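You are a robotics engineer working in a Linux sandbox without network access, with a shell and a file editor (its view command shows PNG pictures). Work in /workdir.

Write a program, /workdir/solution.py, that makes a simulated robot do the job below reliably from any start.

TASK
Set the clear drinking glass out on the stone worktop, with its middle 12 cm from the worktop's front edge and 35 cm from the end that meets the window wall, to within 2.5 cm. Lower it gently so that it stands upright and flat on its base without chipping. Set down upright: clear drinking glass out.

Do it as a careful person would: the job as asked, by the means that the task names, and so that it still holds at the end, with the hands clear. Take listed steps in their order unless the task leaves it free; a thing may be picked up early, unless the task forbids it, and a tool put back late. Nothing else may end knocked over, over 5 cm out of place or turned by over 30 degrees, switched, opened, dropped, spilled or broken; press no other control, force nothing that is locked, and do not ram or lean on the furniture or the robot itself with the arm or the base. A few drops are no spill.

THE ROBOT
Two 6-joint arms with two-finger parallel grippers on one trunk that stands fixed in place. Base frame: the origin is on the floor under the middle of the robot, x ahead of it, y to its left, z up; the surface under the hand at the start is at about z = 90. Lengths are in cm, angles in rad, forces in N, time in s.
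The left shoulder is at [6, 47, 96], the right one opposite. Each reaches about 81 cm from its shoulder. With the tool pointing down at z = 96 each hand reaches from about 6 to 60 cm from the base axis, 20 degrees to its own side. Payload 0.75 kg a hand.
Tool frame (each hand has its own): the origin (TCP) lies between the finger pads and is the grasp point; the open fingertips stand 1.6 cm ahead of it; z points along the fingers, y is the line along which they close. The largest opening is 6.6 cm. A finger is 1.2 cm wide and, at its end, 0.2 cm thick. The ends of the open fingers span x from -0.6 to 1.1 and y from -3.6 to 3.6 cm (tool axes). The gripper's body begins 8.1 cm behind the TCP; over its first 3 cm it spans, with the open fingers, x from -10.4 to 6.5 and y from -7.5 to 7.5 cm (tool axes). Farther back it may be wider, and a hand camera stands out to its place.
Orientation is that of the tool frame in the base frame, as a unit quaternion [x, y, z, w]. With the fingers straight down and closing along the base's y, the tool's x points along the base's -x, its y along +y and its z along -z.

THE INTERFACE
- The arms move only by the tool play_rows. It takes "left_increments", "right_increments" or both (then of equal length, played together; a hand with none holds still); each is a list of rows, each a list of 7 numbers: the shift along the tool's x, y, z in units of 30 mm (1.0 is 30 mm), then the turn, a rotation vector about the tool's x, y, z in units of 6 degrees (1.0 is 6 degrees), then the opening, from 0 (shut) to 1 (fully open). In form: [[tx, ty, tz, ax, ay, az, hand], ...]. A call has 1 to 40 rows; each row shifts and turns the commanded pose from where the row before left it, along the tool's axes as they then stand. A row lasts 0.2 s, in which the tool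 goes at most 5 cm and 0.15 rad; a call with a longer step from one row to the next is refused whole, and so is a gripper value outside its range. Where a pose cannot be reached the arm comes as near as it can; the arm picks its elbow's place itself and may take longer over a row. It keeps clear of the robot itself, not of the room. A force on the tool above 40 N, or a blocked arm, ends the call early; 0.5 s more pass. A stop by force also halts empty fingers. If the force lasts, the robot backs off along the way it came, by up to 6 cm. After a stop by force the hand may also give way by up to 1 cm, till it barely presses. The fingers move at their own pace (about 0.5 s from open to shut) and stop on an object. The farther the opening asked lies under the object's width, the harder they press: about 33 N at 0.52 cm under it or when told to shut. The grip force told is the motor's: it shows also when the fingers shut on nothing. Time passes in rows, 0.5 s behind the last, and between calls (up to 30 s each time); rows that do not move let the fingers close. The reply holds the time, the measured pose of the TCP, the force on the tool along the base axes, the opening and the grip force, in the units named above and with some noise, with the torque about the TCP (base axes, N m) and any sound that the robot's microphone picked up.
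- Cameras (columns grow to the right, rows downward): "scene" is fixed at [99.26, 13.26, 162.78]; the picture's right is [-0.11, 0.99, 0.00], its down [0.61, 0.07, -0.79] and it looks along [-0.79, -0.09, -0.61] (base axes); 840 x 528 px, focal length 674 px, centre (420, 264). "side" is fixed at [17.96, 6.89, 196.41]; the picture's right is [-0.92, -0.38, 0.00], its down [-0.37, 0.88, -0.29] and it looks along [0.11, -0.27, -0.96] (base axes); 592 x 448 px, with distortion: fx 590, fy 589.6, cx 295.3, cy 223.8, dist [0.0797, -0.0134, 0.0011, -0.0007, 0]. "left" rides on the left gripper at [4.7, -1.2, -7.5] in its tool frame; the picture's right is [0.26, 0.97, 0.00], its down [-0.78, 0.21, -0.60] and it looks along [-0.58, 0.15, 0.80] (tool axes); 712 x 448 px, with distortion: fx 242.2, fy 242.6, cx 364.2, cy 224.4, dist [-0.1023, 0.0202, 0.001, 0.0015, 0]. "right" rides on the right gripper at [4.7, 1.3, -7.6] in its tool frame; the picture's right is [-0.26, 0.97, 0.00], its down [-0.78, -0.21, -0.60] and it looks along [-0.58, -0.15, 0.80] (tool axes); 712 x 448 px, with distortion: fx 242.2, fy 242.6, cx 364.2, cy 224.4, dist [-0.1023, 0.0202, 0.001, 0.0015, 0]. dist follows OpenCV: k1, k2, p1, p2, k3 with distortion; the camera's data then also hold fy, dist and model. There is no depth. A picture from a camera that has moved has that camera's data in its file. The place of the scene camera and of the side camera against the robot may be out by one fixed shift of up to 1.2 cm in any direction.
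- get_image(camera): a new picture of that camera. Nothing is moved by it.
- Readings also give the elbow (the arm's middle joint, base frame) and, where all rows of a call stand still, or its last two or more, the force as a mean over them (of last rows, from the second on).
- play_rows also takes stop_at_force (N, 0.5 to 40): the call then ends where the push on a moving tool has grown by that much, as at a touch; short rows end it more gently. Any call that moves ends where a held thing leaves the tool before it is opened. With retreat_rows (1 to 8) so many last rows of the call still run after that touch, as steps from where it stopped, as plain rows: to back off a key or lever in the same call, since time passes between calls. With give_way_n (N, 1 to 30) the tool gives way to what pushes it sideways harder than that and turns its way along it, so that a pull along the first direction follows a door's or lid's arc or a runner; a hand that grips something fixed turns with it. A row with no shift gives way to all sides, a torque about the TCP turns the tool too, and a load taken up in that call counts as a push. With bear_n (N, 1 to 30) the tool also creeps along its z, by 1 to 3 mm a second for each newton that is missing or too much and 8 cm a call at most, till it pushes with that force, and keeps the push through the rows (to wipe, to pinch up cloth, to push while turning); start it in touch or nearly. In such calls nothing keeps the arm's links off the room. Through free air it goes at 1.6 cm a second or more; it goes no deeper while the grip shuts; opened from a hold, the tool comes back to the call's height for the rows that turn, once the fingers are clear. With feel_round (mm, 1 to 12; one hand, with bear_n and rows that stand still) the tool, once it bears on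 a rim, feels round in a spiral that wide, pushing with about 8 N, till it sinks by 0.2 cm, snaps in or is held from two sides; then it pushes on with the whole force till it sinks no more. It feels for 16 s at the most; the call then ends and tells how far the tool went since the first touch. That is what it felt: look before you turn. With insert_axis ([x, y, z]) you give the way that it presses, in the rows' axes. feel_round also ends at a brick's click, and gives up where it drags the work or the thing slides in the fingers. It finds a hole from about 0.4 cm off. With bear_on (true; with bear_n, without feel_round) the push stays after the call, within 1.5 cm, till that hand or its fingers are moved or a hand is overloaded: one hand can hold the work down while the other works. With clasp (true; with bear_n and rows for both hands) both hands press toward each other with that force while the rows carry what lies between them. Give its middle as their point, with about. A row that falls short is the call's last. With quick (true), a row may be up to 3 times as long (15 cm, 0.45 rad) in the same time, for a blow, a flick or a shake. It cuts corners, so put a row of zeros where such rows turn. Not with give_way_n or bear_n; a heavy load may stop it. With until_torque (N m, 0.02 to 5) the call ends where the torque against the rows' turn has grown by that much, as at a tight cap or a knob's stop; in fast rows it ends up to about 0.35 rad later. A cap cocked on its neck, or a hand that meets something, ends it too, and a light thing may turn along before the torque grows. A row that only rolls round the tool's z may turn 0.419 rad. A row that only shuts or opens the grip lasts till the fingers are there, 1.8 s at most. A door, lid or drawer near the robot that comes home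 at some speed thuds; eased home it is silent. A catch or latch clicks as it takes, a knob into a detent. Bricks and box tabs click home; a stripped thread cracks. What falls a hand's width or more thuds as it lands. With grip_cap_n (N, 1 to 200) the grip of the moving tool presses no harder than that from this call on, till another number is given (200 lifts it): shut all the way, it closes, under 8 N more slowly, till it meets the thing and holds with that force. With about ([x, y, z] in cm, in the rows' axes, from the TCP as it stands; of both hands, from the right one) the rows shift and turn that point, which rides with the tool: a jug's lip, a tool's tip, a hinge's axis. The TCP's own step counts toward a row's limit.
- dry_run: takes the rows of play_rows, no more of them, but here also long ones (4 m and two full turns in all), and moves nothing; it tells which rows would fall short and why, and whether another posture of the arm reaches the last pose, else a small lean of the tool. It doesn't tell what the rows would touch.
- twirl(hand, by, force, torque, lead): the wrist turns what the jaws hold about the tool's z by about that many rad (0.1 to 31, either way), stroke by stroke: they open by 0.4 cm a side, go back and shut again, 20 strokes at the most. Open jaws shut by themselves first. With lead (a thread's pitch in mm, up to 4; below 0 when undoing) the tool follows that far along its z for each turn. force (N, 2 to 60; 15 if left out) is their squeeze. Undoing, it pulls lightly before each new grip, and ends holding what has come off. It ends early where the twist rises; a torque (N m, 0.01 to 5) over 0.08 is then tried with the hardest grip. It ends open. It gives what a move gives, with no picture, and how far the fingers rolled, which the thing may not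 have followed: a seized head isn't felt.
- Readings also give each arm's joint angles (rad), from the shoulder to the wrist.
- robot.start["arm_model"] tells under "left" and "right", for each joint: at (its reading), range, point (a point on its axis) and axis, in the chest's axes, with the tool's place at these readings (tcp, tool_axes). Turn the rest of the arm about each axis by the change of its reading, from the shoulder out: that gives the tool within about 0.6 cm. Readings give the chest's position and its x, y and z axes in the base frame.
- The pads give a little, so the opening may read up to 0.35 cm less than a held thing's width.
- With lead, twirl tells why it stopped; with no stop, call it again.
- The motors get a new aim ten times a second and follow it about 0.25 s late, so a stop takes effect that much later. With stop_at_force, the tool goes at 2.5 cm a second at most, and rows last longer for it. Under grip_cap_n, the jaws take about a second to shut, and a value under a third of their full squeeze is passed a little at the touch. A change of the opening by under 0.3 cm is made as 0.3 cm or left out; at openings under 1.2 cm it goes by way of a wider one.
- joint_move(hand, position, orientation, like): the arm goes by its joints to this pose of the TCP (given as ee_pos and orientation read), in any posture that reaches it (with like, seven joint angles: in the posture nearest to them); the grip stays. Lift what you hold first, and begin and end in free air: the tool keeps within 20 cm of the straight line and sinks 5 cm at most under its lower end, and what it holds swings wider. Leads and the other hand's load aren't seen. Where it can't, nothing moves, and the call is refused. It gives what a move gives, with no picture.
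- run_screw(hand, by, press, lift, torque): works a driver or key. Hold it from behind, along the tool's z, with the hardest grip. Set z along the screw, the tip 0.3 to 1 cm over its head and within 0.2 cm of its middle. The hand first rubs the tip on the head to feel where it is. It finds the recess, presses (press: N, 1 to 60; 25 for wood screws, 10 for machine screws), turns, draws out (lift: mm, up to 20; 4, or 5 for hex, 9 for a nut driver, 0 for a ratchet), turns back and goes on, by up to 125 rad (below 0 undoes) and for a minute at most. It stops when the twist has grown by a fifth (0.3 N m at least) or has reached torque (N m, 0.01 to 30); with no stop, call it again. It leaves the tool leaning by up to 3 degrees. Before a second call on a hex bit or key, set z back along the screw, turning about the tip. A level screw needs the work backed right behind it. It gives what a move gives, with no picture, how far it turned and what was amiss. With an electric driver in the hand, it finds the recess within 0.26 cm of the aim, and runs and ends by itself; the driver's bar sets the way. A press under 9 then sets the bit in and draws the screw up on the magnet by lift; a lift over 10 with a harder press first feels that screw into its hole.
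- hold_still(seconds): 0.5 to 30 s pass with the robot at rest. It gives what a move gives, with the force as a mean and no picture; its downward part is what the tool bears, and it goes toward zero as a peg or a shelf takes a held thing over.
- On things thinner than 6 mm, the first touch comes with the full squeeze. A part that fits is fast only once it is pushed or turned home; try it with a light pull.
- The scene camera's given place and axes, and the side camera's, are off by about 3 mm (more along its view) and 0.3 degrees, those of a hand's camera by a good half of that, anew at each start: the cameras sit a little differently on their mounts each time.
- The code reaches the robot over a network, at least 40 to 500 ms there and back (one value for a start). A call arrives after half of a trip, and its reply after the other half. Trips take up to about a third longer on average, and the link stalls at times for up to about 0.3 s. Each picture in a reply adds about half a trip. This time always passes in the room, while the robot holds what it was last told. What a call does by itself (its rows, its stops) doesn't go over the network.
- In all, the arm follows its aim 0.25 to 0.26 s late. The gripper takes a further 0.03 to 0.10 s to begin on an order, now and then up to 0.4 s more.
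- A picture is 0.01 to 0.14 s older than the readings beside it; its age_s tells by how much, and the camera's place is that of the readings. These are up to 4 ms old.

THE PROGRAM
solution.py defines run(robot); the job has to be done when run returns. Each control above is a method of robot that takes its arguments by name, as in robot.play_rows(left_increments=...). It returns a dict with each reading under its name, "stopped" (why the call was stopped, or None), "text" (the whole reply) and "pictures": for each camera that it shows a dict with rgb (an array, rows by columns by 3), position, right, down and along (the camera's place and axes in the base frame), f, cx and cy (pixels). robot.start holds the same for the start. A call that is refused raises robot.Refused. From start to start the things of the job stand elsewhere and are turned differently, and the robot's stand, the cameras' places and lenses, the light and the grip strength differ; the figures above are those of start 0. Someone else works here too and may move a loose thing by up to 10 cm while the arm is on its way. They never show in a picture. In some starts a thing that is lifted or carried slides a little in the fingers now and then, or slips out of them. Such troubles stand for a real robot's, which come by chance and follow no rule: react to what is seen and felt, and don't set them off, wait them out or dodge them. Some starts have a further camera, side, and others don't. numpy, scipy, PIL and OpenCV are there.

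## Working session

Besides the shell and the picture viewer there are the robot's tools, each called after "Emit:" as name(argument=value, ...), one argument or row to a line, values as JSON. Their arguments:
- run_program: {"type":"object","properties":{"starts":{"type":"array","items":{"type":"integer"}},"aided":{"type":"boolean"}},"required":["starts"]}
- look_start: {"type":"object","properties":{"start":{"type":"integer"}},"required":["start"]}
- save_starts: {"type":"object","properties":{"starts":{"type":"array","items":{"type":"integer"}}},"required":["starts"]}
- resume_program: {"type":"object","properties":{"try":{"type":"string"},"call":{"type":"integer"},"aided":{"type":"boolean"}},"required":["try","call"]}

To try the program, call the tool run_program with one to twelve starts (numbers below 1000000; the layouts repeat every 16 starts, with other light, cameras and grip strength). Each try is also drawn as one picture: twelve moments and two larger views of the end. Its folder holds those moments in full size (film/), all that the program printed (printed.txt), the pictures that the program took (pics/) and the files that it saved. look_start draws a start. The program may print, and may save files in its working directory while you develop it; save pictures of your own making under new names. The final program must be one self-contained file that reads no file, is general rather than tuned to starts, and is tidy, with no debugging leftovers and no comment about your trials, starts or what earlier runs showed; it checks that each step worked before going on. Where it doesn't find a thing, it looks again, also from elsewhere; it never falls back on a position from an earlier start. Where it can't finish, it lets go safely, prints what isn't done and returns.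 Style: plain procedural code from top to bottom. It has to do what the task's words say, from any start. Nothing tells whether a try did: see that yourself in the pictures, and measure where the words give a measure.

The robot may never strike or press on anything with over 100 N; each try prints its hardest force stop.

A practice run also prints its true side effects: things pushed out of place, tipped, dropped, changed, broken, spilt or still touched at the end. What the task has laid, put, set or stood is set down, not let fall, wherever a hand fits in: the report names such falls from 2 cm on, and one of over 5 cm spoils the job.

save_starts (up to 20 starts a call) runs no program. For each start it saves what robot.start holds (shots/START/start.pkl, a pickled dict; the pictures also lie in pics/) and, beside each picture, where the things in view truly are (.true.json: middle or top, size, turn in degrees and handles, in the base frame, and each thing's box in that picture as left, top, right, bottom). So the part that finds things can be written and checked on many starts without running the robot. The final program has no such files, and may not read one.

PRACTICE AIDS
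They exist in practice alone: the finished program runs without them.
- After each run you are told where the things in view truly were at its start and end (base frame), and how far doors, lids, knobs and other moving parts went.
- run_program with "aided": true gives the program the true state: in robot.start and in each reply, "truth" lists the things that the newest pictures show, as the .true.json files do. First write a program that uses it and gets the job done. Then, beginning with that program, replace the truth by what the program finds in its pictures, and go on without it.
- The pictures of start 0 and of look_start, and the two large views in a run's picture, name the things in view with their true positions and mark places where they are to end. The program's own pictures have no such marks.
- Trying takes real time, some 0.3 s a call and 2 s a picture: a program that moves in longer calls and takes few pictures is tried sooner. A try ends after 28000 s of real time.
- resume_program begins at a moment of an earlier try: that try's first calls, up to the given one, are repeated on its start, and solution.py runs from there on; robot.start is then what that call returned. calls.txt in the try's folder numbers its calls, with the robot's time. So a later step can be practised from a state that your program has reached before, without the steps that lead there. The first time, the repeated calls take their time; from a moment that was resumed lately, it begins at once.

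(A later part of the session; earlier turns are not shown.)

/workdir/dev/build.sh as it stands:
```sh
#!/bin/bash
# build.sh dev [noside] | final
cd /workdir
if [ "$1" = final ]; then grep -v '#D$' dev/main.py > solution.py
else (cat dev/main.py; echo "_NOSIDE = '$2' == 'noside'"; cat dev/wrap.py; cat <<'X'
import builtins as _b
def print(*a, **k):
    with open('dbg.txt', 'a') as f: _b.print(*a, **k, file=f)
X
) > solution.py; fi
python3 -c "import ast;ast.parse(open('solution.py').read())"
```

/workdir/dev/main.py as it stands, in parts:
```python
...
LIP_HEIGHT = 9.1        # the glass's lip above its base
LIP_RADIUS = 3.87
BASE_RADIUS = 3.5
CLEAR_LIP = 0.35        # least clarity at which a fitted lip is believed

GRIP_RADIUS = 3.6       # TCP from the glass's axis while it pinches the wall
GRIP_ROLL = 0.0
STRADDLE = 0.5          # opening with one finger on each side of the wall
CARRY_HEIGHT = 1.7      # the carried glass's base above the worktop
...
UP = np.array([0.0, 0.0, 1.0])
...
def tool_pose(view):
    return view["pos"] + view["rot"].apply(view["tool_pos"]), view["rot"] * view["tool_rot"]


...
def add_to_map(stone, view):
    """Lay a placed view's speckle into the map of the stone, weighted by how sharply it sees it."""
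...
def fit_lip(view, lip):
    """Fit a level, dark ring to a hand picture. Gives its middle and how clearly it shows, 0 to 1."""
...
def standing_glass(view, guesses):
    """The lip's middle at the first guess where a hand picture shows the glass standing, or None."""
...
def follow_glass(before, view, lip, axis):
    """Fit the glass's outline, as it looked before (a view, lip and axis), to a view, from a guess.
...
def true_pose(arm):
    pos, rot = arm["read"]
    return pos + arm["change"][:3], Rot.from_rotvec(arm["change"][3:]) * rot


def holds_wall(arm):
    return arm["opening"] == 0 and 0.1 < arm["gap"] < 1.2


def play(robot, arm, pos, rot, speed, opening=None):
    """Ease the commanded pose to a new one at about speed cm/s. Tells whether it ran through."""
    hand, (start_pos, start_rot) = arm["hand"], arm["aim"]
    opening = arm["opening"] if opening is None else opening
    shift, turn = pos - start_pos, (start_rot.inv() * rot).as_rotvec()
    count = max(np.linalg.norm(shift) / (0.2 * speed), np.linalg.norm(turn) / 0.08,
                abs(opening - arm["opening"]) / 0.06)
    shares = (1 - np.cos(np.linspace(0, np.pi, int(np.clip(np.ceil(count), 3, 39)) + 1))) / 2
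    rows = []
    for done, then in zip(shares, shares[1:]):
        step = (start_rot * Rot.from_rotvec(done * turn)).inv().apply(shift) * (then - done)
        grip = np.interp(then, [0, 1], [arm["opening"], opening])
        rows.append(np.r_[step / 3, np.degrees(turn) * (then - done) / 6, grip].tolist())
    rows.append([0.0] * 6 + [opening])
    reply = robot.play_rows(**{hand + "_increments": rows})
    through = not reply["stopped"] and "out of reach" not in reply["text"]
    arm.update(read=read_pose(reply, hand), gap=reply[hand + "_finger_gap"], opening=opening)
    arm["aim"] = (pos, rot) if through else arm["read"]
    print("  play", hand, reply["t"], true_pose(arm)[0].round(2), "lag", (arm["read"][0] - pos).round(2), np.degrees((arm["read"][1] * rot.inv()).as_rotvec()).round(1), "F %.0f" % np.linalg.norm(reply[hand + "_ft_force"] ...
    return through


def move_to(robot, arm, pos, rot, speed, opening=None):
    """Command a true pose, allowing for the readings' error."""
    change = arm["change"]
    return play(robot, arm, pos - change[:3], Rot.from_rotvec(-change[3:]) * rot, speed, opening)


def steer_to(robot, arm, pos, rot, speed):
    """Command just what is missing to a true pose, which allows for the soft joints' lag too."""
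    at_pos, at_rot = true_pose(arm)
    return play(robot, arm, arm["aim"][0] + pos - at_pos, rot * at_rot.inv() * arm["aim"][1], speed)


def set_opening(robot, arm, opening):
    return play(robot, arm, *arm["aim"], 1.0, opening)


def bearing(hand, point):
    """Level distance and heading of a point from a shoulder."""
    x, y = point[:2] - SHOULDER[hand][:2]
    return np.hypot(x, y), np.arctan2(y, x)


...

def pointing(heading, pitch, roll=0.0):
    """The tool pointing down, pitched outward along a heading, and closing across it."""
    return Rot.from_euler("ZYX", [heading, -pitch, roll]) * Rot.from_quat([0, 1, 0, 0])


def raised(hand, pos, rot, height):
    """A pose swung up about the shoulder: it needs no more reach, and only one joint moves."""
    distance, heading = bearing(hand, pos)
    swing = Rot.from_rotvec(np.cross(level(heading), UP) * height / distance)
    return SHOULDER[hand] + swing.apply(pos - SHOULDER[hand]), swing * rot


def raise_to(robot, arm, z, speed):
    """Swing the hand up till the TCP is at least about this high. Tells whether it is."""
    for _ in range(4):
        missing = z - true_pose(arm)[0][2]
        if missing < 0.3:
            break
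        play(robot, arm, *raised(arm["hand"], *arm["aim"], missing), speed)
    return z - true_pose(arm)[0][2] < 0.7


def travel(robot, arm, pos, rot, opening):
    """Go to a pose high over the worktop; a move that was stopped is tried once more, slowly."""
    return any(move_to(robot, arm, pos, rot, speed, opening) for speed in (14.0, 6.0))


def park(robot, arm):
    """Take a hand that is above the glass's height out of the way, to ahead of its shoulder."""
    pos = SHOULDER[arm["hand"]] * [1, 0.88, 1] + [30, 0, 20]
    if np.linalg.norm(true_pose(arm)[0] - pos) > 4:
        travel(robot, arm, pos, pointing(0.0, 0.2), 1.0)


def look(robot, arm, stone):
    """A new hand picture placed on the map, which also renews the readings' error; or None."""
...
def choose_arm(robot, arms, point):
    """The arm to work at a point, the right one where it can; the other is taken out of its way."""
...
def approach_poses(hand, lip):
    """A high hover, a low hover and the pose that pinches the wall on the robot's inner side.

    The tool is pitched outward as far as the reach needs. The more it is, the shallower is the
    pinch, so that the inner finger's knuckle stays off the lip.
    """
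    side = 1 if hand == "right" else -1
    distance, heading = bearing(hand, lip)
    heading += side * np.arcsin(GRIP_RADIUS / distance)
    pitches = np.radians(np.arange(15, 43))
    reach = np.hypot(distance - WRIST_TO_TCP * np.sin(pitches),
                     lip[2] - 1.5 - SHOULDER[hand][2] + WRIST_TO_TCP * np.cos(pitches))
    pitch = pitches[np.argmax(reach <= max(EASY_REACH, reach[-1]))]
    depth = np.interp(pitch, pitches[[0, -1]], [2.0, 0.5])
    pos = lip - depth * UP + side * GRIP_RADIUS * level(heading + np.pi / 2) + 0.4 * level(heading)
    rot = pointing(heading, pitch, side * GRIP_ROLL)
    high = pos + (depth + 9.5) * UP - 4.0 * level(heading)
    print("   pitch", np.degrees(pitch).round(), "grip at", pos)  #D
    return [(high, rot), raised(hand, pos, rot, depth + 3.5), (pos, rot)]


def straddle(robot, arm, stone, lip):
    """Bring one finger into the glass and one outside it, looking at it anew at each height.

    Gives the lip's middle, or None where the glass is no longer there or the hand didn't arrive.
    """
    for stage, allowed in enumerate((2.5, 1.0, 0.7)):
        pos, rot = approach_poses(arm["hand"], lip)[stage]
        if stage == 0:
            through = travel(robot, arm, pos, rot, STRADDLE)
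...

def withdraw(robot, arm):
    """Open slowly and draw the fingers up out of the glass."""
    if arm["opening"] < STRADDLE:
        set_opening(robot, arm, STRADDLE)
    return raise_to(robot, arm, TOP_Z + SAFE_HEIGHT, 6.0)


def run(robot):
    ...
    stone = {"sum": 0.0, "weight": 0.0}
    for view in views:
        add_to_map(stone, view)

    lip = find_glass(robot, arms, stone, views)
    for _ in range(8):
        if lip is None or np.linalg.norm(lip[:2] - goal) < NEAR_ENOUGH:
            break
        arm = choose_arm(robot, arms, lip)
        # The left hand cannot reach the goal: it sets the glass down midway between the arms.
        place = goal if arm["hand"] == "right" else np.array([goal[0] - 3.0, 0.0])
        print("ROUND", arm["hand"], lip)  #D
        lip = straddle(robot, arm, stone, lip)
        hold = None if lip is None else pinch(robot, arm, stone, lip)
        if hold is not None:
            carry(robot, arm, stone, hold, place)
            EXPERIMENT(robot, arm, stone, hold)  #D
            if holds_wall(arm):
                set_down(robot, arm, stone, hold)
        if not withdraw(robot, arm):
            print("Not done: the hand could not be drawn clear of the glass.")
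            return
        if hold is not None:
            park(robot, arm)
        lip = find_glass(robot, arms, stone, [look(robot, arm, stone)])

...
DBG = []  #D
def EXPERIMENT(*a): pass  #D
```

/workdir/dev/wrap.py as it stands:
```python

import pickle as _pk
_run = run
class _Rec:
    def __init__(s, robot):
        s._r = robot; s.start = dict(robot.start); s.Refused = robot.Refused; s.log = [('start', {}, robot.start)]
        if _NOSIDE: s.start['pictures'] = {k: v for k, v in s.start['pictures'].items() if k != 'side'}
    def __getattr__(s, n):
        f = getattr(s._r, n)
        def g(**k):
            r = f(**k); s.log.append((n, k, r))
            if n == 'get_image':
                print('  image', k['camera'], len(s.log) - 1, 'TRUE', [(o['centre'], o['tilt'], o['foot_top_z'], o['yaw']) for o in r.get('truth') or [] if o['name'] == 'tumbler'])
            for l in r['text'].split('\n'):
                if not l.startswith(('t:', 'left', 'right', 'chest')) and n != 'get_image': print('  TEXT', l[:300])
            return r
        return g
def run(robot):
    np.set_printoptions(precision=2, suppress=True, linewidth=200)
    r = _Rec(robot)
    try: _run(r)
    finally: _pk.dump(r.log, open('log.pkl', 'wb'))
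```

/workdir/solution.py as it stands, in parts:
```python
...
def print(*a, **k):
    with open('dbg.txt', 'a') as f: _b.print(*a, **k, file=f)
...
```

```bash
cd /workdir && cp dev/main.py dev/main_v1.py && python3 - <<'E'
s=open('dev/main.py').read()
def rep(a,b,n=1):
    global s
    assert s.count(a)>=1,a
    s=s.replace(a,b)
rep('''GRIP_ROLL = 0.0\n''','')
rep('''BASE_RADIUS = 3.5
CLEAR_LIP = 0.35        # least clarity at which a fitted lip is believed
''','''BASE_RADIUS = 3.4
CLEAR_LIP = 0.35        # least clarity at which a fitted lip is believed
SAME_GLASS = 0.3        # least likeness at which a followed outline is believed
''')
rep('''def pointing(heading, pitch, roll=0.0):''','def pointing(heading, pitch):')
rep('''Rot.from_euler("ZYX", [heading, -pitch, roll])''','''Rot.from_euler("ZY", [heading, -pitch])''')
rep('''pointing(heading, pitch, side * GRIP_ROLL)''','pointing(heading, pitch)')
rep('''    count = max(np.linalg.norm(shift) / (0.2 * speed), np.linalg.norm(turn) / 0.08,
                abs(opening - arm["opening"]) / 0.06)
''','''    count = max(np.linalg.norm(shift) / (0.2 * speed), np.linalg.norm(turn) / 0.08)
''')
rep('''        grip = np.interp(then, [0, 1], [arm["opening"], opening])
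        rows.append(np.r_[step / 3, np.degrees(turn) * (then - done) / 6, grip].tolist())
    rows.append([0.0] * 6 + [opening])
    reply = robot.play_rows(**{hand + "_increments": rows})
''','''        rows.append(np.r_[step / 3, np.degrees(turn) * (then - done) / 6, opening].tolist())
    rows.append([0.0] * 6 + [opening])
    try:
        reply = robot.play_rows(**{hand + "_increments": rows})
    except robot.Refused:
        print("REFUSED")  #D
        return False
''')
a=s.index('def straddle('); b=s.index('def withdraw(')
s=s[:a]+'''def hover(robot, arm, stone, lip):
    """Come down to just above the glass's wall, looking at the glass anew at each height.

    Gives the lip's middle, or None where the glass is no longer there or the hand didn't arrive.
    """
    for stage, allowed in ((0, 2.5), (1, 1.0)):
        pos, rot = approach_poses(arm["hand"], lip)[stage]
        through = move_to(robot, arm, pos, rot, 6.0) if stage else travel(robot, arm, pos, rot, STRADDLE)
        view = look(robot, arm, stone)
        seen = None if view is None else standing_glass(view, [lip])
        if not through or seen is None or np.linalg.norm((seen - lip)[:2]) > allowed:
            return None
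        if stage == 0:
            add_to_map(stone, view)
        lip = seen
    return lip if np.linalg.norm((pos - true_pose(arm)[0])[:2]) < 1.2 else None


def pinch(robot, arm, stone, lip):
    """Lower one finger into the glass and one outside it, and shut them on its wall.

    Gives the hold: the lip's height while the glass stands, and how it was last seen. Else None.
    """
    pos, rot = approach_poses(arm["hand"], lip)[2]
    view = look(robot, arm, stone) if steer_to(robot, arm, pos, rot, 4.0) else None
    if view is None:
        return None
    seen, clarity = fit_lip(view, lip)
    shift = (seen - lip) * (clarity > CLEAR_LIP)
    missing, closing = pos + shift - true_pose(arm)[0], rot.apply([0, 1, 0])
    print("   missing", missing)  #D
    if np.linalg.norm(missing) > 1.5:
        return None
    if abs(missing @ closing) > 0.15 or missing[2] < -0.3:
        aim_pos, aim_rot = raised(arm["hand"], *arm["aim"], min(missing[2], 0))
        play(robot, arm, aim_pos + (missing @ closing) * closing, aim_rot, 2.0)
    set_opening(robot, arm, 0.0)
    return {"rest": lip[2] + shift[2], "seen": (view, lip + shift, UP)} if holds_wall(arm) else None


def watch(robot, arm, stone, hold):
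    """Look at the held glass. Gives its lip's middle, its axis and whether it is seen well held."""
    view = look(robot, arm, stone)
    before, lip, axis = hold["seen"]
    (old_pos, old_rot), (pos, rot) = tool_pose(before), true_pose(arm)
    turn = rot * old_rot.inv()
    lip, axis = pos + turn.apply(lip - old_pos), turn.apply(axis)
    if view is None:
        return lip, axis, False
    seen, seen_axis, likeness = follow_glass(hold["seen"], view, lip, axis)
    if likeness < SAME_GLASS:
        return lip, axis, False
    hold["seen"] = view, seen, seen_axis
    print("   depth %.2f" % ((seen - pos) @ seen_axis), "clr %.2f" % clearance(hold, seen, seen_axis))  #D
    return seen, seen_axis, (seen - pos) @ seen_axis > LEAST_DEPTH


def clearance(hold, lip, axis):
    """Height of the lowest point of the glass's base above the worktop."""
    return lip[2] - hold["rest"] + LIP_HEIGHT * (1 - axis[2]) - BASE_RADIUS * np.hypot(axis[0], axis[1])


def sag(arm):
    """How far the hand hangs under where it was told to be."""
    return arm["aim"][0][2] - arm["read"][0][2]


def steer_glass(robot, arm, lip, axis, target, speed):
    """Take the held glass's lip to a target and set the glass upright on the way."""
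    (reach, heading), (new_reach, new_heading) = bearing(arm["hand"], lip), bearing(arm["hand"], target)
    turn = Rot.from_rotvec((new_heading - heading) * UP) * Rot.from_rotvec(np.cross(axis, UP))
    less_sag = max(sag(arm), 0) * (1 - min(new_reach / reach, 1) ** 2.5)
    pos, rot = true_pose(arm)
    return steer_to(robot, arm, target + turn.apply(pos - lip) - less_sag * UP, turn * rot, speed)


def carry(robot, arm, stone, hold, place):
    """Lift the glass a little and carry it to over a place, ending early if the hold gets poor."""
    if not raise_to(robot, arm, true_pose(arm)[0][2] + CARRY_HEIGHT, 3.0):
        return
    for _ in range(10):
        lip, axis, firm = watch(robot, arm, stone, hold)
        way = place - lip[:2]
        length = np.linalg.norm(way)
        if not (firm and holds_wall(arm)) or length < 0.7:
            return
        height = clearance(hold, lip, axis)
        if height < 0.6:
            raise_to(robot, arm, true_pose(arm)[0][2] + CARRY_HEIGHT - height, 3.0)
        else:
            target = np.r_[lip[:2] + way / np.ceil(length / 13), hold["rest"] + CARRY_HEIGHT]
            steer_glass(robot, arm, lip, axis, target, np.clip(length / 1.5, 1.0, 6.0))


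def set_down(robot, arm, stone, hold):
    """Lower the glass, upright, in small, slow steps till the worktop bears it. Tells whether it does."""
    last_z = np.inf
    for _ in range(20):
        if not holds_wall(arm):
            break
        lip, axis, _ = watch(robot, arm, stone, hold)
        height, z = clearance(hold, lip, axis), true_pose(arm)[0][2]
        print("   down: left %.2f z %.2f" % (height, z))  #D
        if last_z - z < 0.1 and -sag(arm) > (0.3 if height < 0.25 else 1.2):
            return True
        last_z = z
        if height > 1.3 or (height > 0.4 and np.hypot(axis[0], axis[1]) > 0.025):
            steer_glass(robot, arm, lip, axis, lip - max(height - 0.8, 0.2) * UP, 1.0)
        else:
            step = np.clip(max(height, sag(arm)), 0.3, 0.8)
            play(robot, arm, arm["aim"][0] - step * UP, arm["aim"][1], 0.6)
    return False


'''+s[b:]
rep('''    """Open slowly and draw the fingers up out of the glass."""''','''    """Open the fingers and draw them up out of the glass. Tells whether they are clear."""''')
rep('''        lip = straddle(robot, arm, stone, lip)
''','''        lip = hover(robot, arm, stone, lip)
''')
rep('''STRADDLE = 0.5 ''','''LEAST_DEPTH = -0.2      # of the TCP under the lip; a glass that slid farther is taken anew
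STRADDLE = 0.5 ''')
rep('''    for _ in range(4):
        missing = z -''','''    for _ in range(6):
        missing = z -''')
rep('''            EXPERIMENT(robot, arm, stone, hold)  #D\n''','')
rep('''def EXPERIMENT(*a): pass  #D''','')
open('dev/main.py','w').write(s)
E
dev/build.sh dev && tail -30 solution.py | head -8
```

```text
    off = np.linalg.norm(lip[:2] - goal)
    print(f"{'Done' if off < TOLERANCE - 0.5 else 'Not done'}: the glass stands upright, {off:.1f} cm from its place.")
DBG = []  #D

_NOSIDE = '' == 'noside'

import pickle as _pk
_run = run
```

Emit:
run_program(
  starts=[0,5,7,10],
  aided=true,
)

```text
start 0: the program ran to its end; ended at 56 s after 39 calls; force stops 0; side effects: none; picture: runs/009_start0/film.png
truly, at the start (base frame, cm): tumbler middle [39.6, -11.7, 94.6], turned -152.0 degrees; front worktop top [38.5, 35.0, 90.0], turned -90.0 degrees; front right knob middle [57.7, 61.5, 91.6], turned to 0.0 degrees (shut 0.0, open 160.0); back left knob middle [57.7, 77.5, 91.6], turned to 0.0 degrees (shut 0.0, open 160.0); golden pancake middle [74.9, 60.9, 96.0]; serving plate middle [65.8, 19.5, 93.0], turned -90.0 degrees; top kitchen unit drawer middle [49.7, 15.8, 77.8], slid to 0.0 (shut 0.0, open 47.5); frying pan middle [84.2, 59.3, 97.7], turned -4.0 degrees; front left knob middle [57.7, 85.5, 91.6], turned to 0.0 degrees (shut 0.0, open 160.0); small dark pancake middle [59.2, -27.8, 92.9]; strawberry middle [62.0, -48.7, 93.3], turned -157.0 degrees
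truly, at the end (base frame, cm): tumbler middle [37.5, -30.1, 94.6], turned -171.0 degrees; front worktop top [38.5, 35.0, 90.0], turned -90.0 degrees; front right knob middle [57.7, 61.5, 91.6], turned to 0.0 degrees (shut 0.0, open 160.0); strawberry middle [62.0, -48.7, 93.3], turned -157.0 degrees; small dark pancake middle [59.2, -27.8, 92.9]; strawberry middle [62.8, -45.5, 93.0], turned -86.0 degrees; strawberry middle [64.2, -43.4, 93.7], turned -30.0 degrees; strawberry middle [65.7, -46.9, 95.6], turned -73.0 degrees; back left knob middle [57.7, 77.5, 91.6], turned to 0.0 degrees (shut 0.0, open 160.0); bowl of strawberries middle [65.0, -48.0, 93.4], turned -90.0 degrees; strawberry middle [66.2, -51.0, 95.4], turned 96.0 degrees; strawberry middle [65.3, -48.4, 92.3], turned 139.0 degrees; strawberry middle [65.0, -51.4, 93.2], turned 153.0 degrees; golden pancake middle [74.9, 60.9, 96.0]; strawberry middle [67.0, -44.9, 93.0], turned -78.0 degrees; serving plate middle [65.8, 19.5, 93.0], turned -90.0 degrees
truly, parts that move: front right knob turns from 0 (shut) to 160 (open) degrees: 0 at the start, 0 to 0 on the way, 0 at the end; back left knob turns from 0 (shut) to 160 (open) degrees: 0 at the start, 0 to 0 on the way, 0 at the end; top kitchen unit drawer slides from 0 (shut) to 475 (open) mm: 0 at the start, 0 to 0 on the way, 0 at the end; front left knob turns from 0 (shut) to 160 (open) degrees: 0 at the start, 0 to 0 on the way, 0 at the end; oven temperature dial turns from 0 (shut) to 260 (open) degrees: 0 at the start, 0 to 0 on the way, 0 at the end; back right knob turns from 0 (shut) to 160 (open) degrees: 0 at the start, 0 to 0 on the way, 0 at the end

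start 5: the program ran to its end; ended at 59 s after 43 calls; force stops 0; side effects: none; picture: runs/009_start5/film.png
truly, at the start (base frame, cm): tumbler middle [49.6, -4.7, 94.6], turned -24.0 degrees; front worktop top [48.5, 35.0, 90.0], turned -90.0 degrees; oven temperature dial middle [33.7, 56.5, 80.6], turned to 0.0 degrees (shut 0.0, open 260.0); strawberry middle [72.0, -48.7, 93.3], turned -157.0 degrees; front right knob middle [67.7, 61.5, 91.6], turned to 0.0 degrees (shut 0.0, open 160.0); small dark pancake middle [69.2, -27.8, 92.9]; strawberry middle [72.8, -45.5, 93.0], turned -86.0 degrees; strawberry middle [74.2, -43.4, 93.7], turned -30.0 degrees; strawberry middle [75.7, -46.9, 95.6], turned -73.0 degrees; bowl of strawberries middle [75.0, -48.0, 93.4], turned -90.0 degrees; strawberry middle [75.0, -51.4, 93.2], turned 153.0 degrees; strawberry middle [75.3, -48.4, 92.3], turned 139.0 degrees; strawberry middle [76.2, -51.0, 95.4], turned 96.0 degrees; back right knob middle [67.7, 69.5, 91.6], turned to 0.0 degrees (shut 0.0, open 160.0); strawberry middle [77.0, -44.9, 93.0], turned -78.0 degrees; strawberry middle [78.0, -48.9, 93.2], turned 14.0 degrees
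truly, at the end (base frame, cm): tumbler middle [47.7, -30.3, 94.6], turned -45.0 degrees; front worktop top [48.5, 35.0, 90.0], turned -90.0 degrees; oven temperature dial middle [33.7, 56.5, 80.6], turned to 0.0 degrees (shut 0.0, open 260.0); front right knob middle [67.7, 61.5, 91.6], turned to 0.0 degrees (shut 0.0, open 160.0); back right knob middle [67.7, 69.5, 91.6], turned to 0.0 degrees (shut 0.0, open 160.0); small dark pancake middle [69.2, -27.8, 92.9]; strawberry middle [72.0, -48.7, 93.3], turned -157.0 degrees; strawberry middle [72.8, -45.5, 93.0], turned -86.0 degrees; strawberry middle [74.2, -43.4, 93.7], turned -30.0 degrees; strawberry middle [75.7, -46.9, 95.6], turned -73.0 degrees
truly, parts that move: oven temperature dial turns from 0 (shut) to 260 (open) degrees: 0 at the start, 0 to 0 on the way, 0 at the end; front right knob turns from 0 (shut) to 160 (open) degrees: 0 at the start, 0 to 0 on the way, 0 at the end; back right knob turns from 0 (shut) to 160 (open) degrees: 0 at the start, 0 to 0 on the way, 0 at the end; top kitchen unit drawer slides from 0 (shut) to 475 (open) mm: 0 at the start, 0 to 0 on the way, 0 at the end; second kitchen unit drawer slides from 0 (shut) to 475 (open) mm: 0 at the start, 0 to 0 on the way, 0 at the end

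start 7: the program ran to its end; ended at 81 s after 51 calls; force stops 0; side effects: none; picture: runs/009_start7/film.png
truly, at the start (base frame, cm): tumbler middle [43.4, -5.5, 94.6], turned -8.0 degrees; small dark pancake middle [59.2, -27.8, 92.9]; strawberry middle [62.0, -48.7, 93.3], turned -157.0 degrees; strawberry middle [62.8, -45.5, 93.0], turned -86.0 degrees; butter pat middle [58.3, -8.0, 93.2]; strawberry middle [64.2, -43.4, 93.7], turned -30.0 degrees; butter dish middle [58.5, -9.5, 92.8], turned -90.0 degrees; strawberry middle [65.7, -46.9, 95.6], turned -73.0 degrees; butter pat middle [58.8, -10.9, 93.2]; bowl of strawberries middle [65.0, -48.0, 93.4], turned -90.0 degrees; strawberry middle [65.3, -48.4, 92.3], turned 139.0 degrees; strawberry middle [66.2, -51.0, 95.4], turned 96.0 degrees; strawberry middle [65.0, -51.4, 93.2], turned 153.0 degrees; strawberry middle [67.0, -44.9, 93.0], turned -78.0 degrees; cooling rack middle [65.0, -27.5, 90.8], turned -88.0 degrees; top kitchen unit drawer middle [49.7, 15.8, 77.8], slid to 0.0 (shut 0.0, open 47.5)
truly, at the end (base frame, cm): tumbler middle [37.7, -30.5, 94.6], turned -34.0 degrees; strawberry middle [62.0, -48.7, 93.3], turned -157.0 degrees; small dark pancake middle [59.2, -27.8, 92.9]; strawberry middle [62.8, -45.5, 93.0], turned -86.0 degrees; strawberry middle [64.2, -43.4, 93.7], turned -30.0 degrees; strawberry middle [65.7, -46.9, 95.6], turned -73.0 degrees; bowl of strawberries middle [65.0, -48.0, 93.4], turned -90.0 degrees; strawberry middle [66.2, -51.0, 95.4], turned 96.0 degrees; strawberry middle [65.3, -48.4, 92.3], turned 139.0 degrees; strawberry middle [65.0, -51.4, 93.2], turned 153.0 degrees; strawberry middle [67.0, -44.9, 93.0], turned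 -78.0 degrees; strawberry middle [68.0, -48.9, 93.2], turned 14.0 degrees; oven temperature dial middle [23.7, 56.5, 80.6], turned to 0.0 degrees (shut 0.0, open 260.0); cooling rack middle [65.0, -27.5, 90.8], turned -88.0 degrees; large dark pancake middle [70.6, -27.2, 93.1]; serving plate middle [65.8, 19.5, 93.0], turned -90.0 degrees
truly, parts that move: top kitchen unit drawer slides from 0 (shut) to 475 (open) mm: 0 at the start, 0 to 0 on the way, 0 at the end; oven temperature dial turns from 0 (shut) to 260 (open) degrees: 0 at the start, 0 to 0 on the way, 0 at the end; second kitchen unit drawer slides from 0 (shut) to 475 (open) mm: 0 at the start, 0 to 0 on the way, 0 at the end; front right knob turns from 0 (shut) to 160 (open) degrees: 0 at the start, 0 to 0 on the way, 0 at the end

start 10: the program ran to its end; ended at 56 s after 41 calls; force stops 0; side effects: none; picture: runs/009_start10/film.png
truly, at the start (base frame, cm): tumbler middle [34.7, -5.1, 94.6], turned 116.0 degrees; front worktop top [43.5, 35.0, 90.0], turned -90.0 degrees; oven temperature dial middle [28.7, 56.5, 80.6], turned to 0.0 degrees (shut 0.0, open 260.0); front right knob middle [62.7, 61.5, 91.6], turned to 0.0 degrees (shut 0.0, open 160.0); back right knob middle [62.7, 69.5, 91.6], turned to 0.0 degrees (shut 0.0, open 160.0); back left knob middle [62.7, 77.5, 91.6], turned to 0.0 degrees (shut 0.0, open 160.0); small dark pancake middle [64.2, -27.8, 92.9]; serving plate middle [70.8, 19.5, 93.0], turned -90.0 degrees; golden pancake middle [79.9, 60.9, 96.0]; top kitchen unit drawer middle [54.7, 15.8, 77.8], slid to 0.0 (shut 0.0, open 47.5)
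truly, at the end (base frame, cm): tumbler middle [42.3, -30.4, 94.6], turned 81.0 degrees; front worktop top [43.5, 35.0, 90.0], turned -90.0 degrees; oven temperature dial middle [28.7, 56.5, 80.6], turned to 0.0 degrees (shut 0.0, open 260.0); front right knob middle [62.7, 61.5, 91.6], turned to 0.0 degrees (shut 0.0, open 160.0); back right knob middle [62.7, 69.5, 91.6], turned to 0.0 degrees (shut 0.0, open 160.0); strawberry middle [67.0, -48.7, 93.3], turned -157.0 degrees; small dark pancake middle [64.2, -27.8, 92.9]; strawberry middle [67.8, -45.5, 93.0], turned -86.0 degrees; back left knob middle [62.7, 77.5, 91.6], turned to 0.0 degrees (shut 0.0, open 160.0); strawberry middle [69.2, -43.4, 93.7], turned -30.0 degrees; strawberry middle [70.7, -46.9, 95.6], turned -73.0 degrees; bowl of strawberries middle [70.0, -48.0, 93.4], turned -90.0 degrees; strawberry middle [71.2, -51.0, 95.4], turned 96.0 degrees; strawberry middle [70.0, -51.4, 93.2], turned 153.0 degrees; strawberry middle [70.3, -48.4, 92.3], turned 139.0 degrees; strawberry middle [72.0, -44.9, 93.0], turned -78.0 degrees
truly, parts that move: oven temperature dial turns from 0 (shut) to 260 (open) degrees: 0 at the start, 0 to 0 on the way, 0 at the end; front right knob turns from 0 (shut) to 160 (open) degrees: 0 at the start, 0 to 0 on the way, 0 at the end; back right knob turns from 0 (shut) to 160 (open) degrees: 0 at the start, 0 to 0 on the way, 0 at the end; back left knob turns from 0 (shut) to 160 (open) degrees: 0 at the start, 0 to 0 on the way, 0 at the end; top kitchen unit drawer slides from 0 (shut) to 475 (open) mm: 0 at the start, 0 to 0 on the way, 0 at the end
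```

```bash
cd /workdir && cat > dev/brief.py <<'E'
import sys,re,glob
f=glob.glob(f'/workdir/runs/{sys.argv[1]}/dbg.txt')[0]
out=[];
for l in open(f):
    l=re.sub(r'\s+',' ',l.strip()).replace('[ ','[').replace(' ]',']').replace(', ',' ')
    l=re.sub(r'(\d\d\.\d)\d',r'\1',l)
    if l.startswith('play'): out.append('\n'+re.sub(r'lag \[\S+ \S+ (\S+)\] \[.*?\]',r'lag \1',l[5:]).replace(' None','').replace('right','R').replace('left','L'))
    elif l.startswith('image'): out.append(' |#'+re.sub(r'\[(\S+ \S+) \S+\] (\d+) \[(\S+) \S+\] \S+',r'T(\1 t\2 f\3)',l.split(' ',2)[2].replace('TRUE ','').replace('[(','').replace(')]','')))
    elif l.startswith('placed'): pass
    elif l.startswith('lip'): out.append(' '+re.sub(r' seen.*','',l).replace(' [0. 0.]','').replace('clarity ','c'))
    elif l.startswith(('links','down')): pass
    elif l.startswith('pitch'): out.append(' p'+l.split()[1])
    elif l.startswith('follow'): out.append(re.sub(r'follow \[.*?\]','',l))
    else: out.append(' '+l)
L=''.join(out).split('\n')
a,b=(int(sys.argv[2]),int(sys.argv[3])) if len(sys.argv)>2 else (0,999)
print('\n'.join(L[a:b]))
E
python3 dev/brief.py 009_start7 4 99; python3 dev/brief.py 009_start5 6 99
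```

```text
R 11.8 [36.8 -20.1 118.1] lag 0.16 F 33 gap 6.59 0.1 |#9 T(43.4 -5.5 t0 f90.0) edge [0. 25.5 0.51 0.06 94.3 0.05] edge [90. -65.4 0.45 0.09 25.0 0.09] goal [37.5 -30.4] cand [43.3 -5.55] 1.87 cand [55.5 -28.3] 0.18 cand [60.7 -24.3] 0.13 lip [43.3 -5.67 99.1] c0.43 ROUND right [43.3 -5.67 99.1] p15.0
R 18.7 [38.2 -6.47 109.0] lag 0.48 F 6 gap 3.31 0.0 |#11 T(43.4 -5.5 t0 f90.0) lip [43.2 -5.67 99.3] c0.73 p15.0
R 21.6 [40.3 -3.39 103.2] lag 0.45 F 9 gap 3.31 0.0 |#13 T(46.0 2.1 t0 f90.0) lip [43.0 -5.64 99.3] c0.07
R 24.0 [40.1 -3.73 104.1] lag -2.39 F 7 gap 3.31 0.0
R 25.5 [39.8 -4.03 107.4] lag -1.93 F 28 gap 3.31 0.1 |#16 T(46.0 2.1 t0 f90.0) cand [46.0 2.1] 0.14 cand [51.3 -9.45] 0.09 lip [45.7 1.88 99.3] c0.39 ROUND right [45.7 1.88 99.3] p30.0
R 27.9 [40.7 0.76 108.5] lag -0.31 F 32 gap 3.31 0.1 |#18 T(46.0 2.1 t0 f90.0) lip [45.7 1.8 99.3] c0.79 p30.0
R 30.8 [42.8 3.82 103.0] lag 0.17 F 10 gap 3.31 0.1 |#20 T(46.0 2.1 t0 f90.0) lip [45.8 1.9 99.2] c0.66 p30.0
R 34.0 [43.1 4.15 97.7] lag -0.24 F 17 gap 3.31 0.0 |#22 T(46.0 2.1 t0 f90.0) lip [45.7 1.94 99.2] c0.37 missing [-0.17 0.29 0.39]
R 36.2 [42.8 4.37 97.6] lag -0.4 F 28 gap 3.31 0.1
R 38.0 [42.8 4.39 97.6] lag -0.35 F 28 gap 0.59 29.4
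R 39.5 [42.8 4.38 97.8] lag -1.86 F 6 gap 0.59 29.2
R 41.1 [42.8 4.4 97.9] lag -3.29 F 17 gap 0.59 28.4
R 42.7 [42.7 4.43 98.7] lag -3.94 F 12 gap 0.59 29.1
R 44.2 [42.7 4.46 99.5] lag -3.71 F 25 gap 0.59 28.9 |#29 T(45.7 2.2 t3 f91.8) [-3.2 -0.5] like 0.45 depth 1.61 clr 1.86
R 48.1 [40.1 -6.1 99.5] lag -2.27 F 24 gap 0.59 28.9 |#31 T(42.7 -8.6 t1 f91.8) [-0.7 -0.4] like 0.73 depth 1.61 clr 1.86
R 52.0 [38.1 -16.7 99.3] lag -1.4 F 18 gap 0.59 28.9 |#33 T(40.3 -19.5 t1 f91.6) [-0.5 -0.3] like 0.75 depth 1.61 clr 1.70
R 55.7 [36.0 -27.4 99.4] lag -0.8 F 17 gap 0.59 28.7 |#35 T(37.7 -30.5 t1 f91.7) [-0.7 -0.3] like 0.69 depth 1.63 clr 1.75 |#36 T(37.7 -30.5 t1 f91.6) [-0.8 -0.3] like 1.00 depth 1.63 clr 1.74
R 59.4 [36.0 -27.5 99.1] lag -0.21 F 10 gap 0.59 29.3 |#38 T(37.7 -30.5 t1 f91.2) [-1.1 -0.6] like 0.96 depth 1.63 clr 1.33
R 61.9 [35.9 -27.6 99.] lag 0.25 F 3 gap 0.59 29.0 |#40 T(37.6 -30.6 t1 f91.1) [-0.8 -0.6] like 0.97 depth 1.64 clr 1.23
R 65.2 [36.0 -27.6 98.2] lag 0.29 F 6 gap 0.59 28.8 |#42 T(37.6 -30.6 t1 f90.4) [-0.7 -0.4] like 0.95 depth 1.64 clr 0.51
R 68.0 [35.9 -27.6 97.7] lag 0.36 F 8 gap 0.59 28.5 |#44 T(37.6 -30.6 t1 f90.0) [-0.8 -0.4] like 0.96 depth 1.64 clr 0.08
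R 70.5 [36.0 -27.6 97.7] lag 0.62 F 12 gap 0.57 29.2 |#46 T(37.7 -30.6 t1 f90.0) [-1.4 -0.1] like 0.97 depth 1.64 clr 0.06
R 73.2 [36.1 -27.6 97.5] lag 0.42 F 5 gap 3.29 0.1
R 75.8 [34.8 -28.3 105.6] lag -0.79 F 9 gap 3.29 0.0
R 77.3 [34.5 -28.5 106.9] lag -0.79 F 9 gap 3.29 0.1
R 80.5 [35.7 -41.3 116.] lag 0. F 18 gap 6.57 0.0 |#51 T(37.7 -30.5 t0 f90.0) cand [37.6 -30.6] 0.49 lip [37.5 -30.7 99.4] c0.64 Done: the glass stands upright 0.4 cm from its place.
R 18.9 [47.0 -1.93 97.4] lag -0.11 F 24 gap 3.31 0.0 |#14 T(49.6 -4.7 t0 f90.0) lip [49.5 -4.59 99.3] c0.40 missing [0.16 0.07 0.42]
R 20.9 [47.2 -1.95 97.4] lag -0.12 F 27 gap 0.55 33.1
R 22.4 [47.2 -1.96 97.4] lag -1.8 F 15 gap 0.55 32.6
R 23.8 [47.1 -1.94 97.5] lag -3.36 F 7 gap 0.55 33.1
R 25.2 [47.1 -1.95 99.0] lag -3.43 F 12 gap 0.55 32.9 |#19 T(49.4 -4.5 t3 f91.3) [-0.4 -3.3] like 0.48 depth 1.92 clr 1.34
R 28.9 [46.6 -14.1 99.4] lag -1.95 F 25 gap 0.55 33.1 |#21 T(48.5 -17.1 t1 f91.9) [-1.1 -1.2] like 0.71 depth 1.92 clr 1.88
R 31.7 [46.4 -20.5 99.2] lag -1.56 F 21 gap 0.49 33.3 |#23 T(48.2 -23.6 t4 f91.4) [-3. -2.6] like 0.67 depth 1.86 clr 1.42
R 34.8 [46.5 -26.7 99.1] lag -1.31 F 19 gap 0.49 33.0 |#25 T(47.8 -30.1 t1 f91.6) [-0.5 -0.6] like 0.79 depth 1.87 clr 1.64 |#26 T(47.8 -30.1 t1 f91.6) [-0.5 -0.6] like 1.00 depth 1.87 clr 1.63
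R 38.1 [46.4 -26.9 98.9] lag -0.72 F 11 gap 0.49 32.7 |#28 T(47.6 -30.4 t0 f91.4) [-0.3 -0.1] like 0.96 depth 1.87 clr 1.41
R 40.5 [46.3 -26.9 98.8] lag -0.23 F 6 gap 0.49 32.9 |#30 T(47.6 -30.4 t0 f91.3) [-0.4 -0.2] like 0.99 depth 1.87 clr 1.28
R 43.4 [46.3 -26.9 98.2] lag 0.02 F 8 gap 0.49 33.1 |#32 T(47.5 -30.4 t0 f90.7) [-0.6 -0.3] like 0.97 depth 1.87 clr 0.71
R 46.2 [46.3 -26.9 97.7] lag 0.25 F 5 gap 0.49 32.5 |#34 T(47.5 -30.3 t1 f90.2) [-1. -0.5] like 0.97 depth 1.88 clr 0.19
R 48.3 [46.3 -26.9 97.5] lag 0.34 F 6 gap 0.49 33.6 |#36 T(47.6 -30.3 t1 f90.0) [-1.1 -0.5] like 0.99 depth 1.88 clr -0.00
R 50.4 [46.3 -26.8 97.5] lag 0.59 F 14 gap 0.49 32.9 |#38 T(47.6 -30.3 t1 f90.0) [-1.2 0.1] like 0.96 depth 1.87 clr -0.01
R 52.8 [46.4 -27. 97.4] lag 0.49 F 7 gap 3.28 0.1
R 55.2 [45.3 -27.5 105.3] lag -1.12 F 7 gap 3.28 0.0
R 56.6 [45.0 -27.6 106.9] lag -1.18 F 9 gap 3.28 0.0
R 59.1 [36.0 -41.0 115.2] lag -0.77 F 10 gap 6.58 0.1 |#43 T(47.7 -30.3 t0 f90.0) cand [47.7 -30.3] 0.17 lip [47.6 -30.3 99.1] c0.59 Done: the glass stands upright 0.3 cm from its place.
```

```bash
cd /workdir && python3 - <<'E'
s=open('dev/main.py').read()
s=s.replace('''        arm = choose_arm(robot, arms, lip)
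        # The left''','''        arm = choose_arm(robot, arms, lip)
        if "left" in _OPT and _ == 0: park(robot, arms["right"]); arm = arms["left"]  #D
        # The left''')
open('dev/main.py','w').write(s)
s=open('dev/build.sh').read()
s=s.replace('''echo "_NOSIDE = '$2' == 'noside'"''','''echo "_OPT = '$2'; _NOSIDE = 'noside' in _OPT"''')
open('dev/build.sh','w').write(s)
E
dev/build.sh dev left,noside; grep -n _OPT solution.py
```

```text
753:        if "left" in _OPT and _ == 0: park(robot, arms["right"]); arm = arms["left"]  #D
777:_OPT = 'left,noside'; _NOSIDE = 'noside' in _OPT
```

Emit:
run_program(
  starts=[13,21,14],
  aided=true,
)

```text
start 13: the program ran to its end; ended at 147 s after 85 calls; force stops 0; side effects: none; picture: runs/010_start13/film.png
truly, at the start (base frame, cm): tumbler middle [46.3, -1.0, 94.6], turned -31.0 degrees; front worktop top [43.5, 35.0, 90.0], turned -90.0 degrees; front right knob middle [62.7, 61.5, 91.6], turned to 0.0 degrees (shut 0.0, open 160.0); oven temperature dial middle [28.7, 56.5, 80.6], turned to 0.0 degrees (shut 0.0, open 260.0); back right knob middle [62.7, 69.5, 91.6], turned to 0.0 degrees (shut 0.0, open 160.0); back left knob middle [62.7, 77.5, 91.6], turned to 0.0 degrees (shut 0.0, open 160.0); front left knob middle [62.7, 85.5, 91.6], turned to 0.0 degrees (shut 0.0, open 160.0); oven mode dial middle [28.7, 90.5, 80.6], turned to 0.0 degrees (shut 0.0, open 270.0); golden pancake middle [79.9, 60.9, 96.0]; small dark pancake middle [64.2, -27.8, 92.9]
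truly, at the end (base frame, cm): tumbler middle [42.8, -30.1, 94.6], turned -57.0 degrees; front worktop top [43.5, 35.0, 90.0], turned -90.0 degrees; oven temperature dial middle [28.7, 56.5, 80.6], turned to 0.0 degrees (shut 0.0, open 260.0); strawberry middle [67.0, -48.7, 93.3], turned -157.0 degrees; small dark pancake middle [64.2, -27.8, 92.9]; strawberry middle [67.8, -45.6, 93.0], turned -86.0 degrees; strawberry middle [69.2, -43.5, 93.7], turned -30.0 degrees; front right knob middle [62.7, 61.5, 91.6], turned to 0.0 degrees (shut 0.0, open 160.0); strawberry middle [70.7, -46.9, 95.6], turned -73.0 degrees; bowl of strawberries middle [70.0, -48.0, 93.4], turned -90.0 degrees; strawberry middle [71.2, -51.0, 95.4], turned 96.0 degrees; strawberry middle [70.0, -51.4, 93.2], turned 153.0 degrees; strawberry middle [70.3, -48.4, 92.3], turned 139.0 degrees; strawberry middle [72.0, -44.9, 93.0], turned -78.0 degrees; cooling rack middle [70.0, -27.5, 90.8], turned -88.0 degrees; strawberry middle [73.0, -48.9, 93.2], turned 14.0 degrees
truly, parts that move: front right knob turns from 0 (shut) to 160 (open) degrees: 0 at the start, 0 to 0 on the way, 0 at the end; oven temperature dial turns from 0 (shut) to 260 (open) degrees: 0 at the start, 0 to 0 on the way, 0 at the end; back right knob turns from 0 (shut) to 160 (open) degrees: 0 at the start, 0 to 0 on the way, 0 at the end; back left knob turns from 0 (shut) to 160 (open) degrees: 0 at the start, 0 to 0 on the way, 0 at the end; front left knob turns from 0 (shut) to 160 (open) degrees: 0 at the start, 0 to 0 on the way, 0 at the end; oven mode dial turns from 0 (shut) to 270 (open) degrees: 0 at the start, 0 to 0 on the way, 0 at the end; top kitchen unit drawer slides from 0 (shut) to 475 (open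) mm: 0 at the start, 0 to 0 on the way, 0 at the end; second kitchen unit drawer slides from 0 (shut) to 475 (open) mm: 0 at the start, 0 to 0 on the way, 0 at the end

start 21: the program ran to its end; ended at 183 s after 146 calls; force stops 0; side effects: none; picture: runs/010_start21/film.png
truly, at the start (base frame, cm): tumbler middle [49.6, -4.7, 94.6], turned -24.0 degrees; front worktop top [48.5, 35.0, 90.0], turned -90.0 degrees; oven temperature dial middle [33.7, 56.5, 80.6], turned to 0.0 degrees (shut 0.0, open 260.0); front right knob middle [67.7, 61.5, 91.6], turned to 0.0 degrees (shut 0.0, open 160.0); back right knob middle [67.7, 69.5, 91.6], turned to 0.0 degrees (shut 0.0, open 160.0); back left knob middle [67.7, 77.5, 91.6], turned to 0.0 degrees (shut 0.0, open 160.0); oven mode dial middle [33.7, 90.5, 80.6], turned to 0.0 degrees (shut 0.0, open 270.0); front left knob middle [67.7, 85.5, 91.6], turned to 0.0 degrees (shut 0.0, open 160.0)
truly, at the end (base frame, cm): tumbler middle [47.7, -30.2, 94.6], turned -60.0 degrees; front worktop top [48.5, 35.0, 90.0], turned -90.0 degrees; oven temperature dial middle [33.7, 56.5, 80.6], turned to 0.0 degrees (shut 0.0, open 260.0); small dark pancake middle [69.2, -27.8, 92.9]; strawberry middle [72.0, -48.7, 93.3], turned -157.0 degrees; front right knob middle [67.7, 61.5, 91.6], turned to 0.0 degrees (shut 0.0, open 160.0); strawberry middle [72.8, -45.5, 93.0], turned -86.0 degrees; strawberry middle [74.2, -43.4, 93.7], turned -30.0 degrees
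truly, parts that move: oven temperature dial turns from 0 (shut) to 260 (open) degrees: 0 at the start, 0 to 0 on the way, 0 at the end; front right knob turns from 0 (shut) to 160 (open) degrees: 0 at the start, 0 to 0 on the way, 0 at the end; back right knob turns from 0 (shut) to 160 (open) degrees: 0 at the start, 0 to 0 on the way, 0 at the end; back left knob turns from 0 (shut) to 160 (open) degrees: 0 at the start, 0 to 0 on the way, 0 at the end; oven mode dial turns from 0 (shut) to 270 (open) degrees: 0 at the start, 0 to 0 on the way, 0 at the end; front left knob turns from 0 (shut) to 160 (open) degrees: 0 at the start, 0 to 0 on the way, 0 at the end; top kitchen unit drawer slides from 0 (shut) to 475 (open) mm: 0 at the start, 0 to 0 on the way, 0 at the end; second kitchen unit drawer slides from 0 (shut) to 475 (open) mm: 0 at the start, 0 to 0 on the way, 0 at the end

start 14: the program ran to its end; ended at 132 s after 87 calls; force stops 0; side effects: none; picture: runs/010_start14/film.png
truly, at the start (base frame, cm): tumbler middle [46.4, -11.0, 94.6], turned 18.0 degrees; front worktop top [43.5, 35.0, 90.0], turned -90.0 degrees; front right knob middle [62.7, 61.5, 91.6], turned to 0.0 degrees (shut 0.0, open 160.0); oven temperature dial middle [28.7, 56.5, 80.6], turned to 0.0 degrees (shut 0.0, open 260.0); small dark pancake middle [64.2, -27.8, 92.9]; back right knob middle [62.7, 69.5, 91.6], turned to 0.0 degrees (shut 0.0, open 160.0); strawberry middle [67.0, -48.7, 93.3], turned -157.0 degrees; strawberry middle [67.8, -45.5, 93.0], turned -86.0 degrees; strawberry middle [69.2, -43.4, 93.7], turned -30.0 degrees; cooling rack middle [70.0, -27.5, 90.8], turned -88.0 degrees; strawberry middle [70.7, -46.9, 95.6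], turned -73.0 degrees; butter pat middle [63.8, -10.9, 93.2]; bowl of strawberries middle [70.0, -48.0, 93.4], turned -90.0 degrees; strawberry middle [70.3, -48.4, 92.3], turned 139.0 degrees; butter dish middle [63.5, -9.5, 92.8], turned -90.0 degrees; strawberry middle [71.2, -51.0, 95.4], turned 96.0 degrees
truly, at the end (base frame, cm): tumbler middle [42.7, -29.9, 94.6], turned -5.0 degrees; front worktop top [43.5, 35.0, 90.0], turned -90.0 degrees; oven temperature dial middle [28.7, 56.5, 80.6], turned to 0.0 degrees (shut 0.0, open 260.0); strawberry middle [67.0, -48.7, 93.3], turned -157.0 degrees; small dark pancake middle [64.2, -27.8, 92.9]; strawberry middle [67.8, -45.5, 93.0], turned -86.0 degrees; strawberry middle [69.2, -43.4, 93.7], turned -30.0 degrees; front right knob middle [62.7, 61.5, 91.6], turned to 0.0 degrees (shut 0.0, open 160.0); strawberry middle [70.7, -46.9, 95.6], turned -73.0 degrees; bowl of strawberries middle [70.0, -48.0, 93.4], turned -90.0 degrees; strawberry middle [71.2, -51.0, 95.4], turned 96.0 degrees; strawberry middle [70.0, -51.4, 93.2], turned 153.0 degrees; strawberry middle [70.3, -48.4, 92.3], turned 139.0 degrees; strawberry middle [72.0, -44.9, 93.0], turned -78.0 degrees; cooling rack middle [70.0, -27.5, 90.8], turned -88.0 degrees; strawberry middle [73.0, -48.9, 93.2], turned 14.0 degrees
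truly, parts that move: front right knob turns from 0 (shut) to 160 (open) degrees: 0 at the start, 0 to 0 on the way, 0 at the end; oven temperature dial turns from 0 (shut) to 260 (open) degrees: 0 at the start, 0 to 0 on the way, 0 at the end; back right knob turns from 0 (shut) to 160 (open) degrees: 0 at the start, 0 to 0 on the way, 0 at the end; top kitchen unit drawer slides from 0 (shut) to 475 (open) mm: 0 at the start, 0 to 0 on the way, 0 at the end; second kitchen unit drawer slides from 0 (shut) to 475 (open) mm: 0 at the start, 0 to 0 on the way, 0 at the end
```

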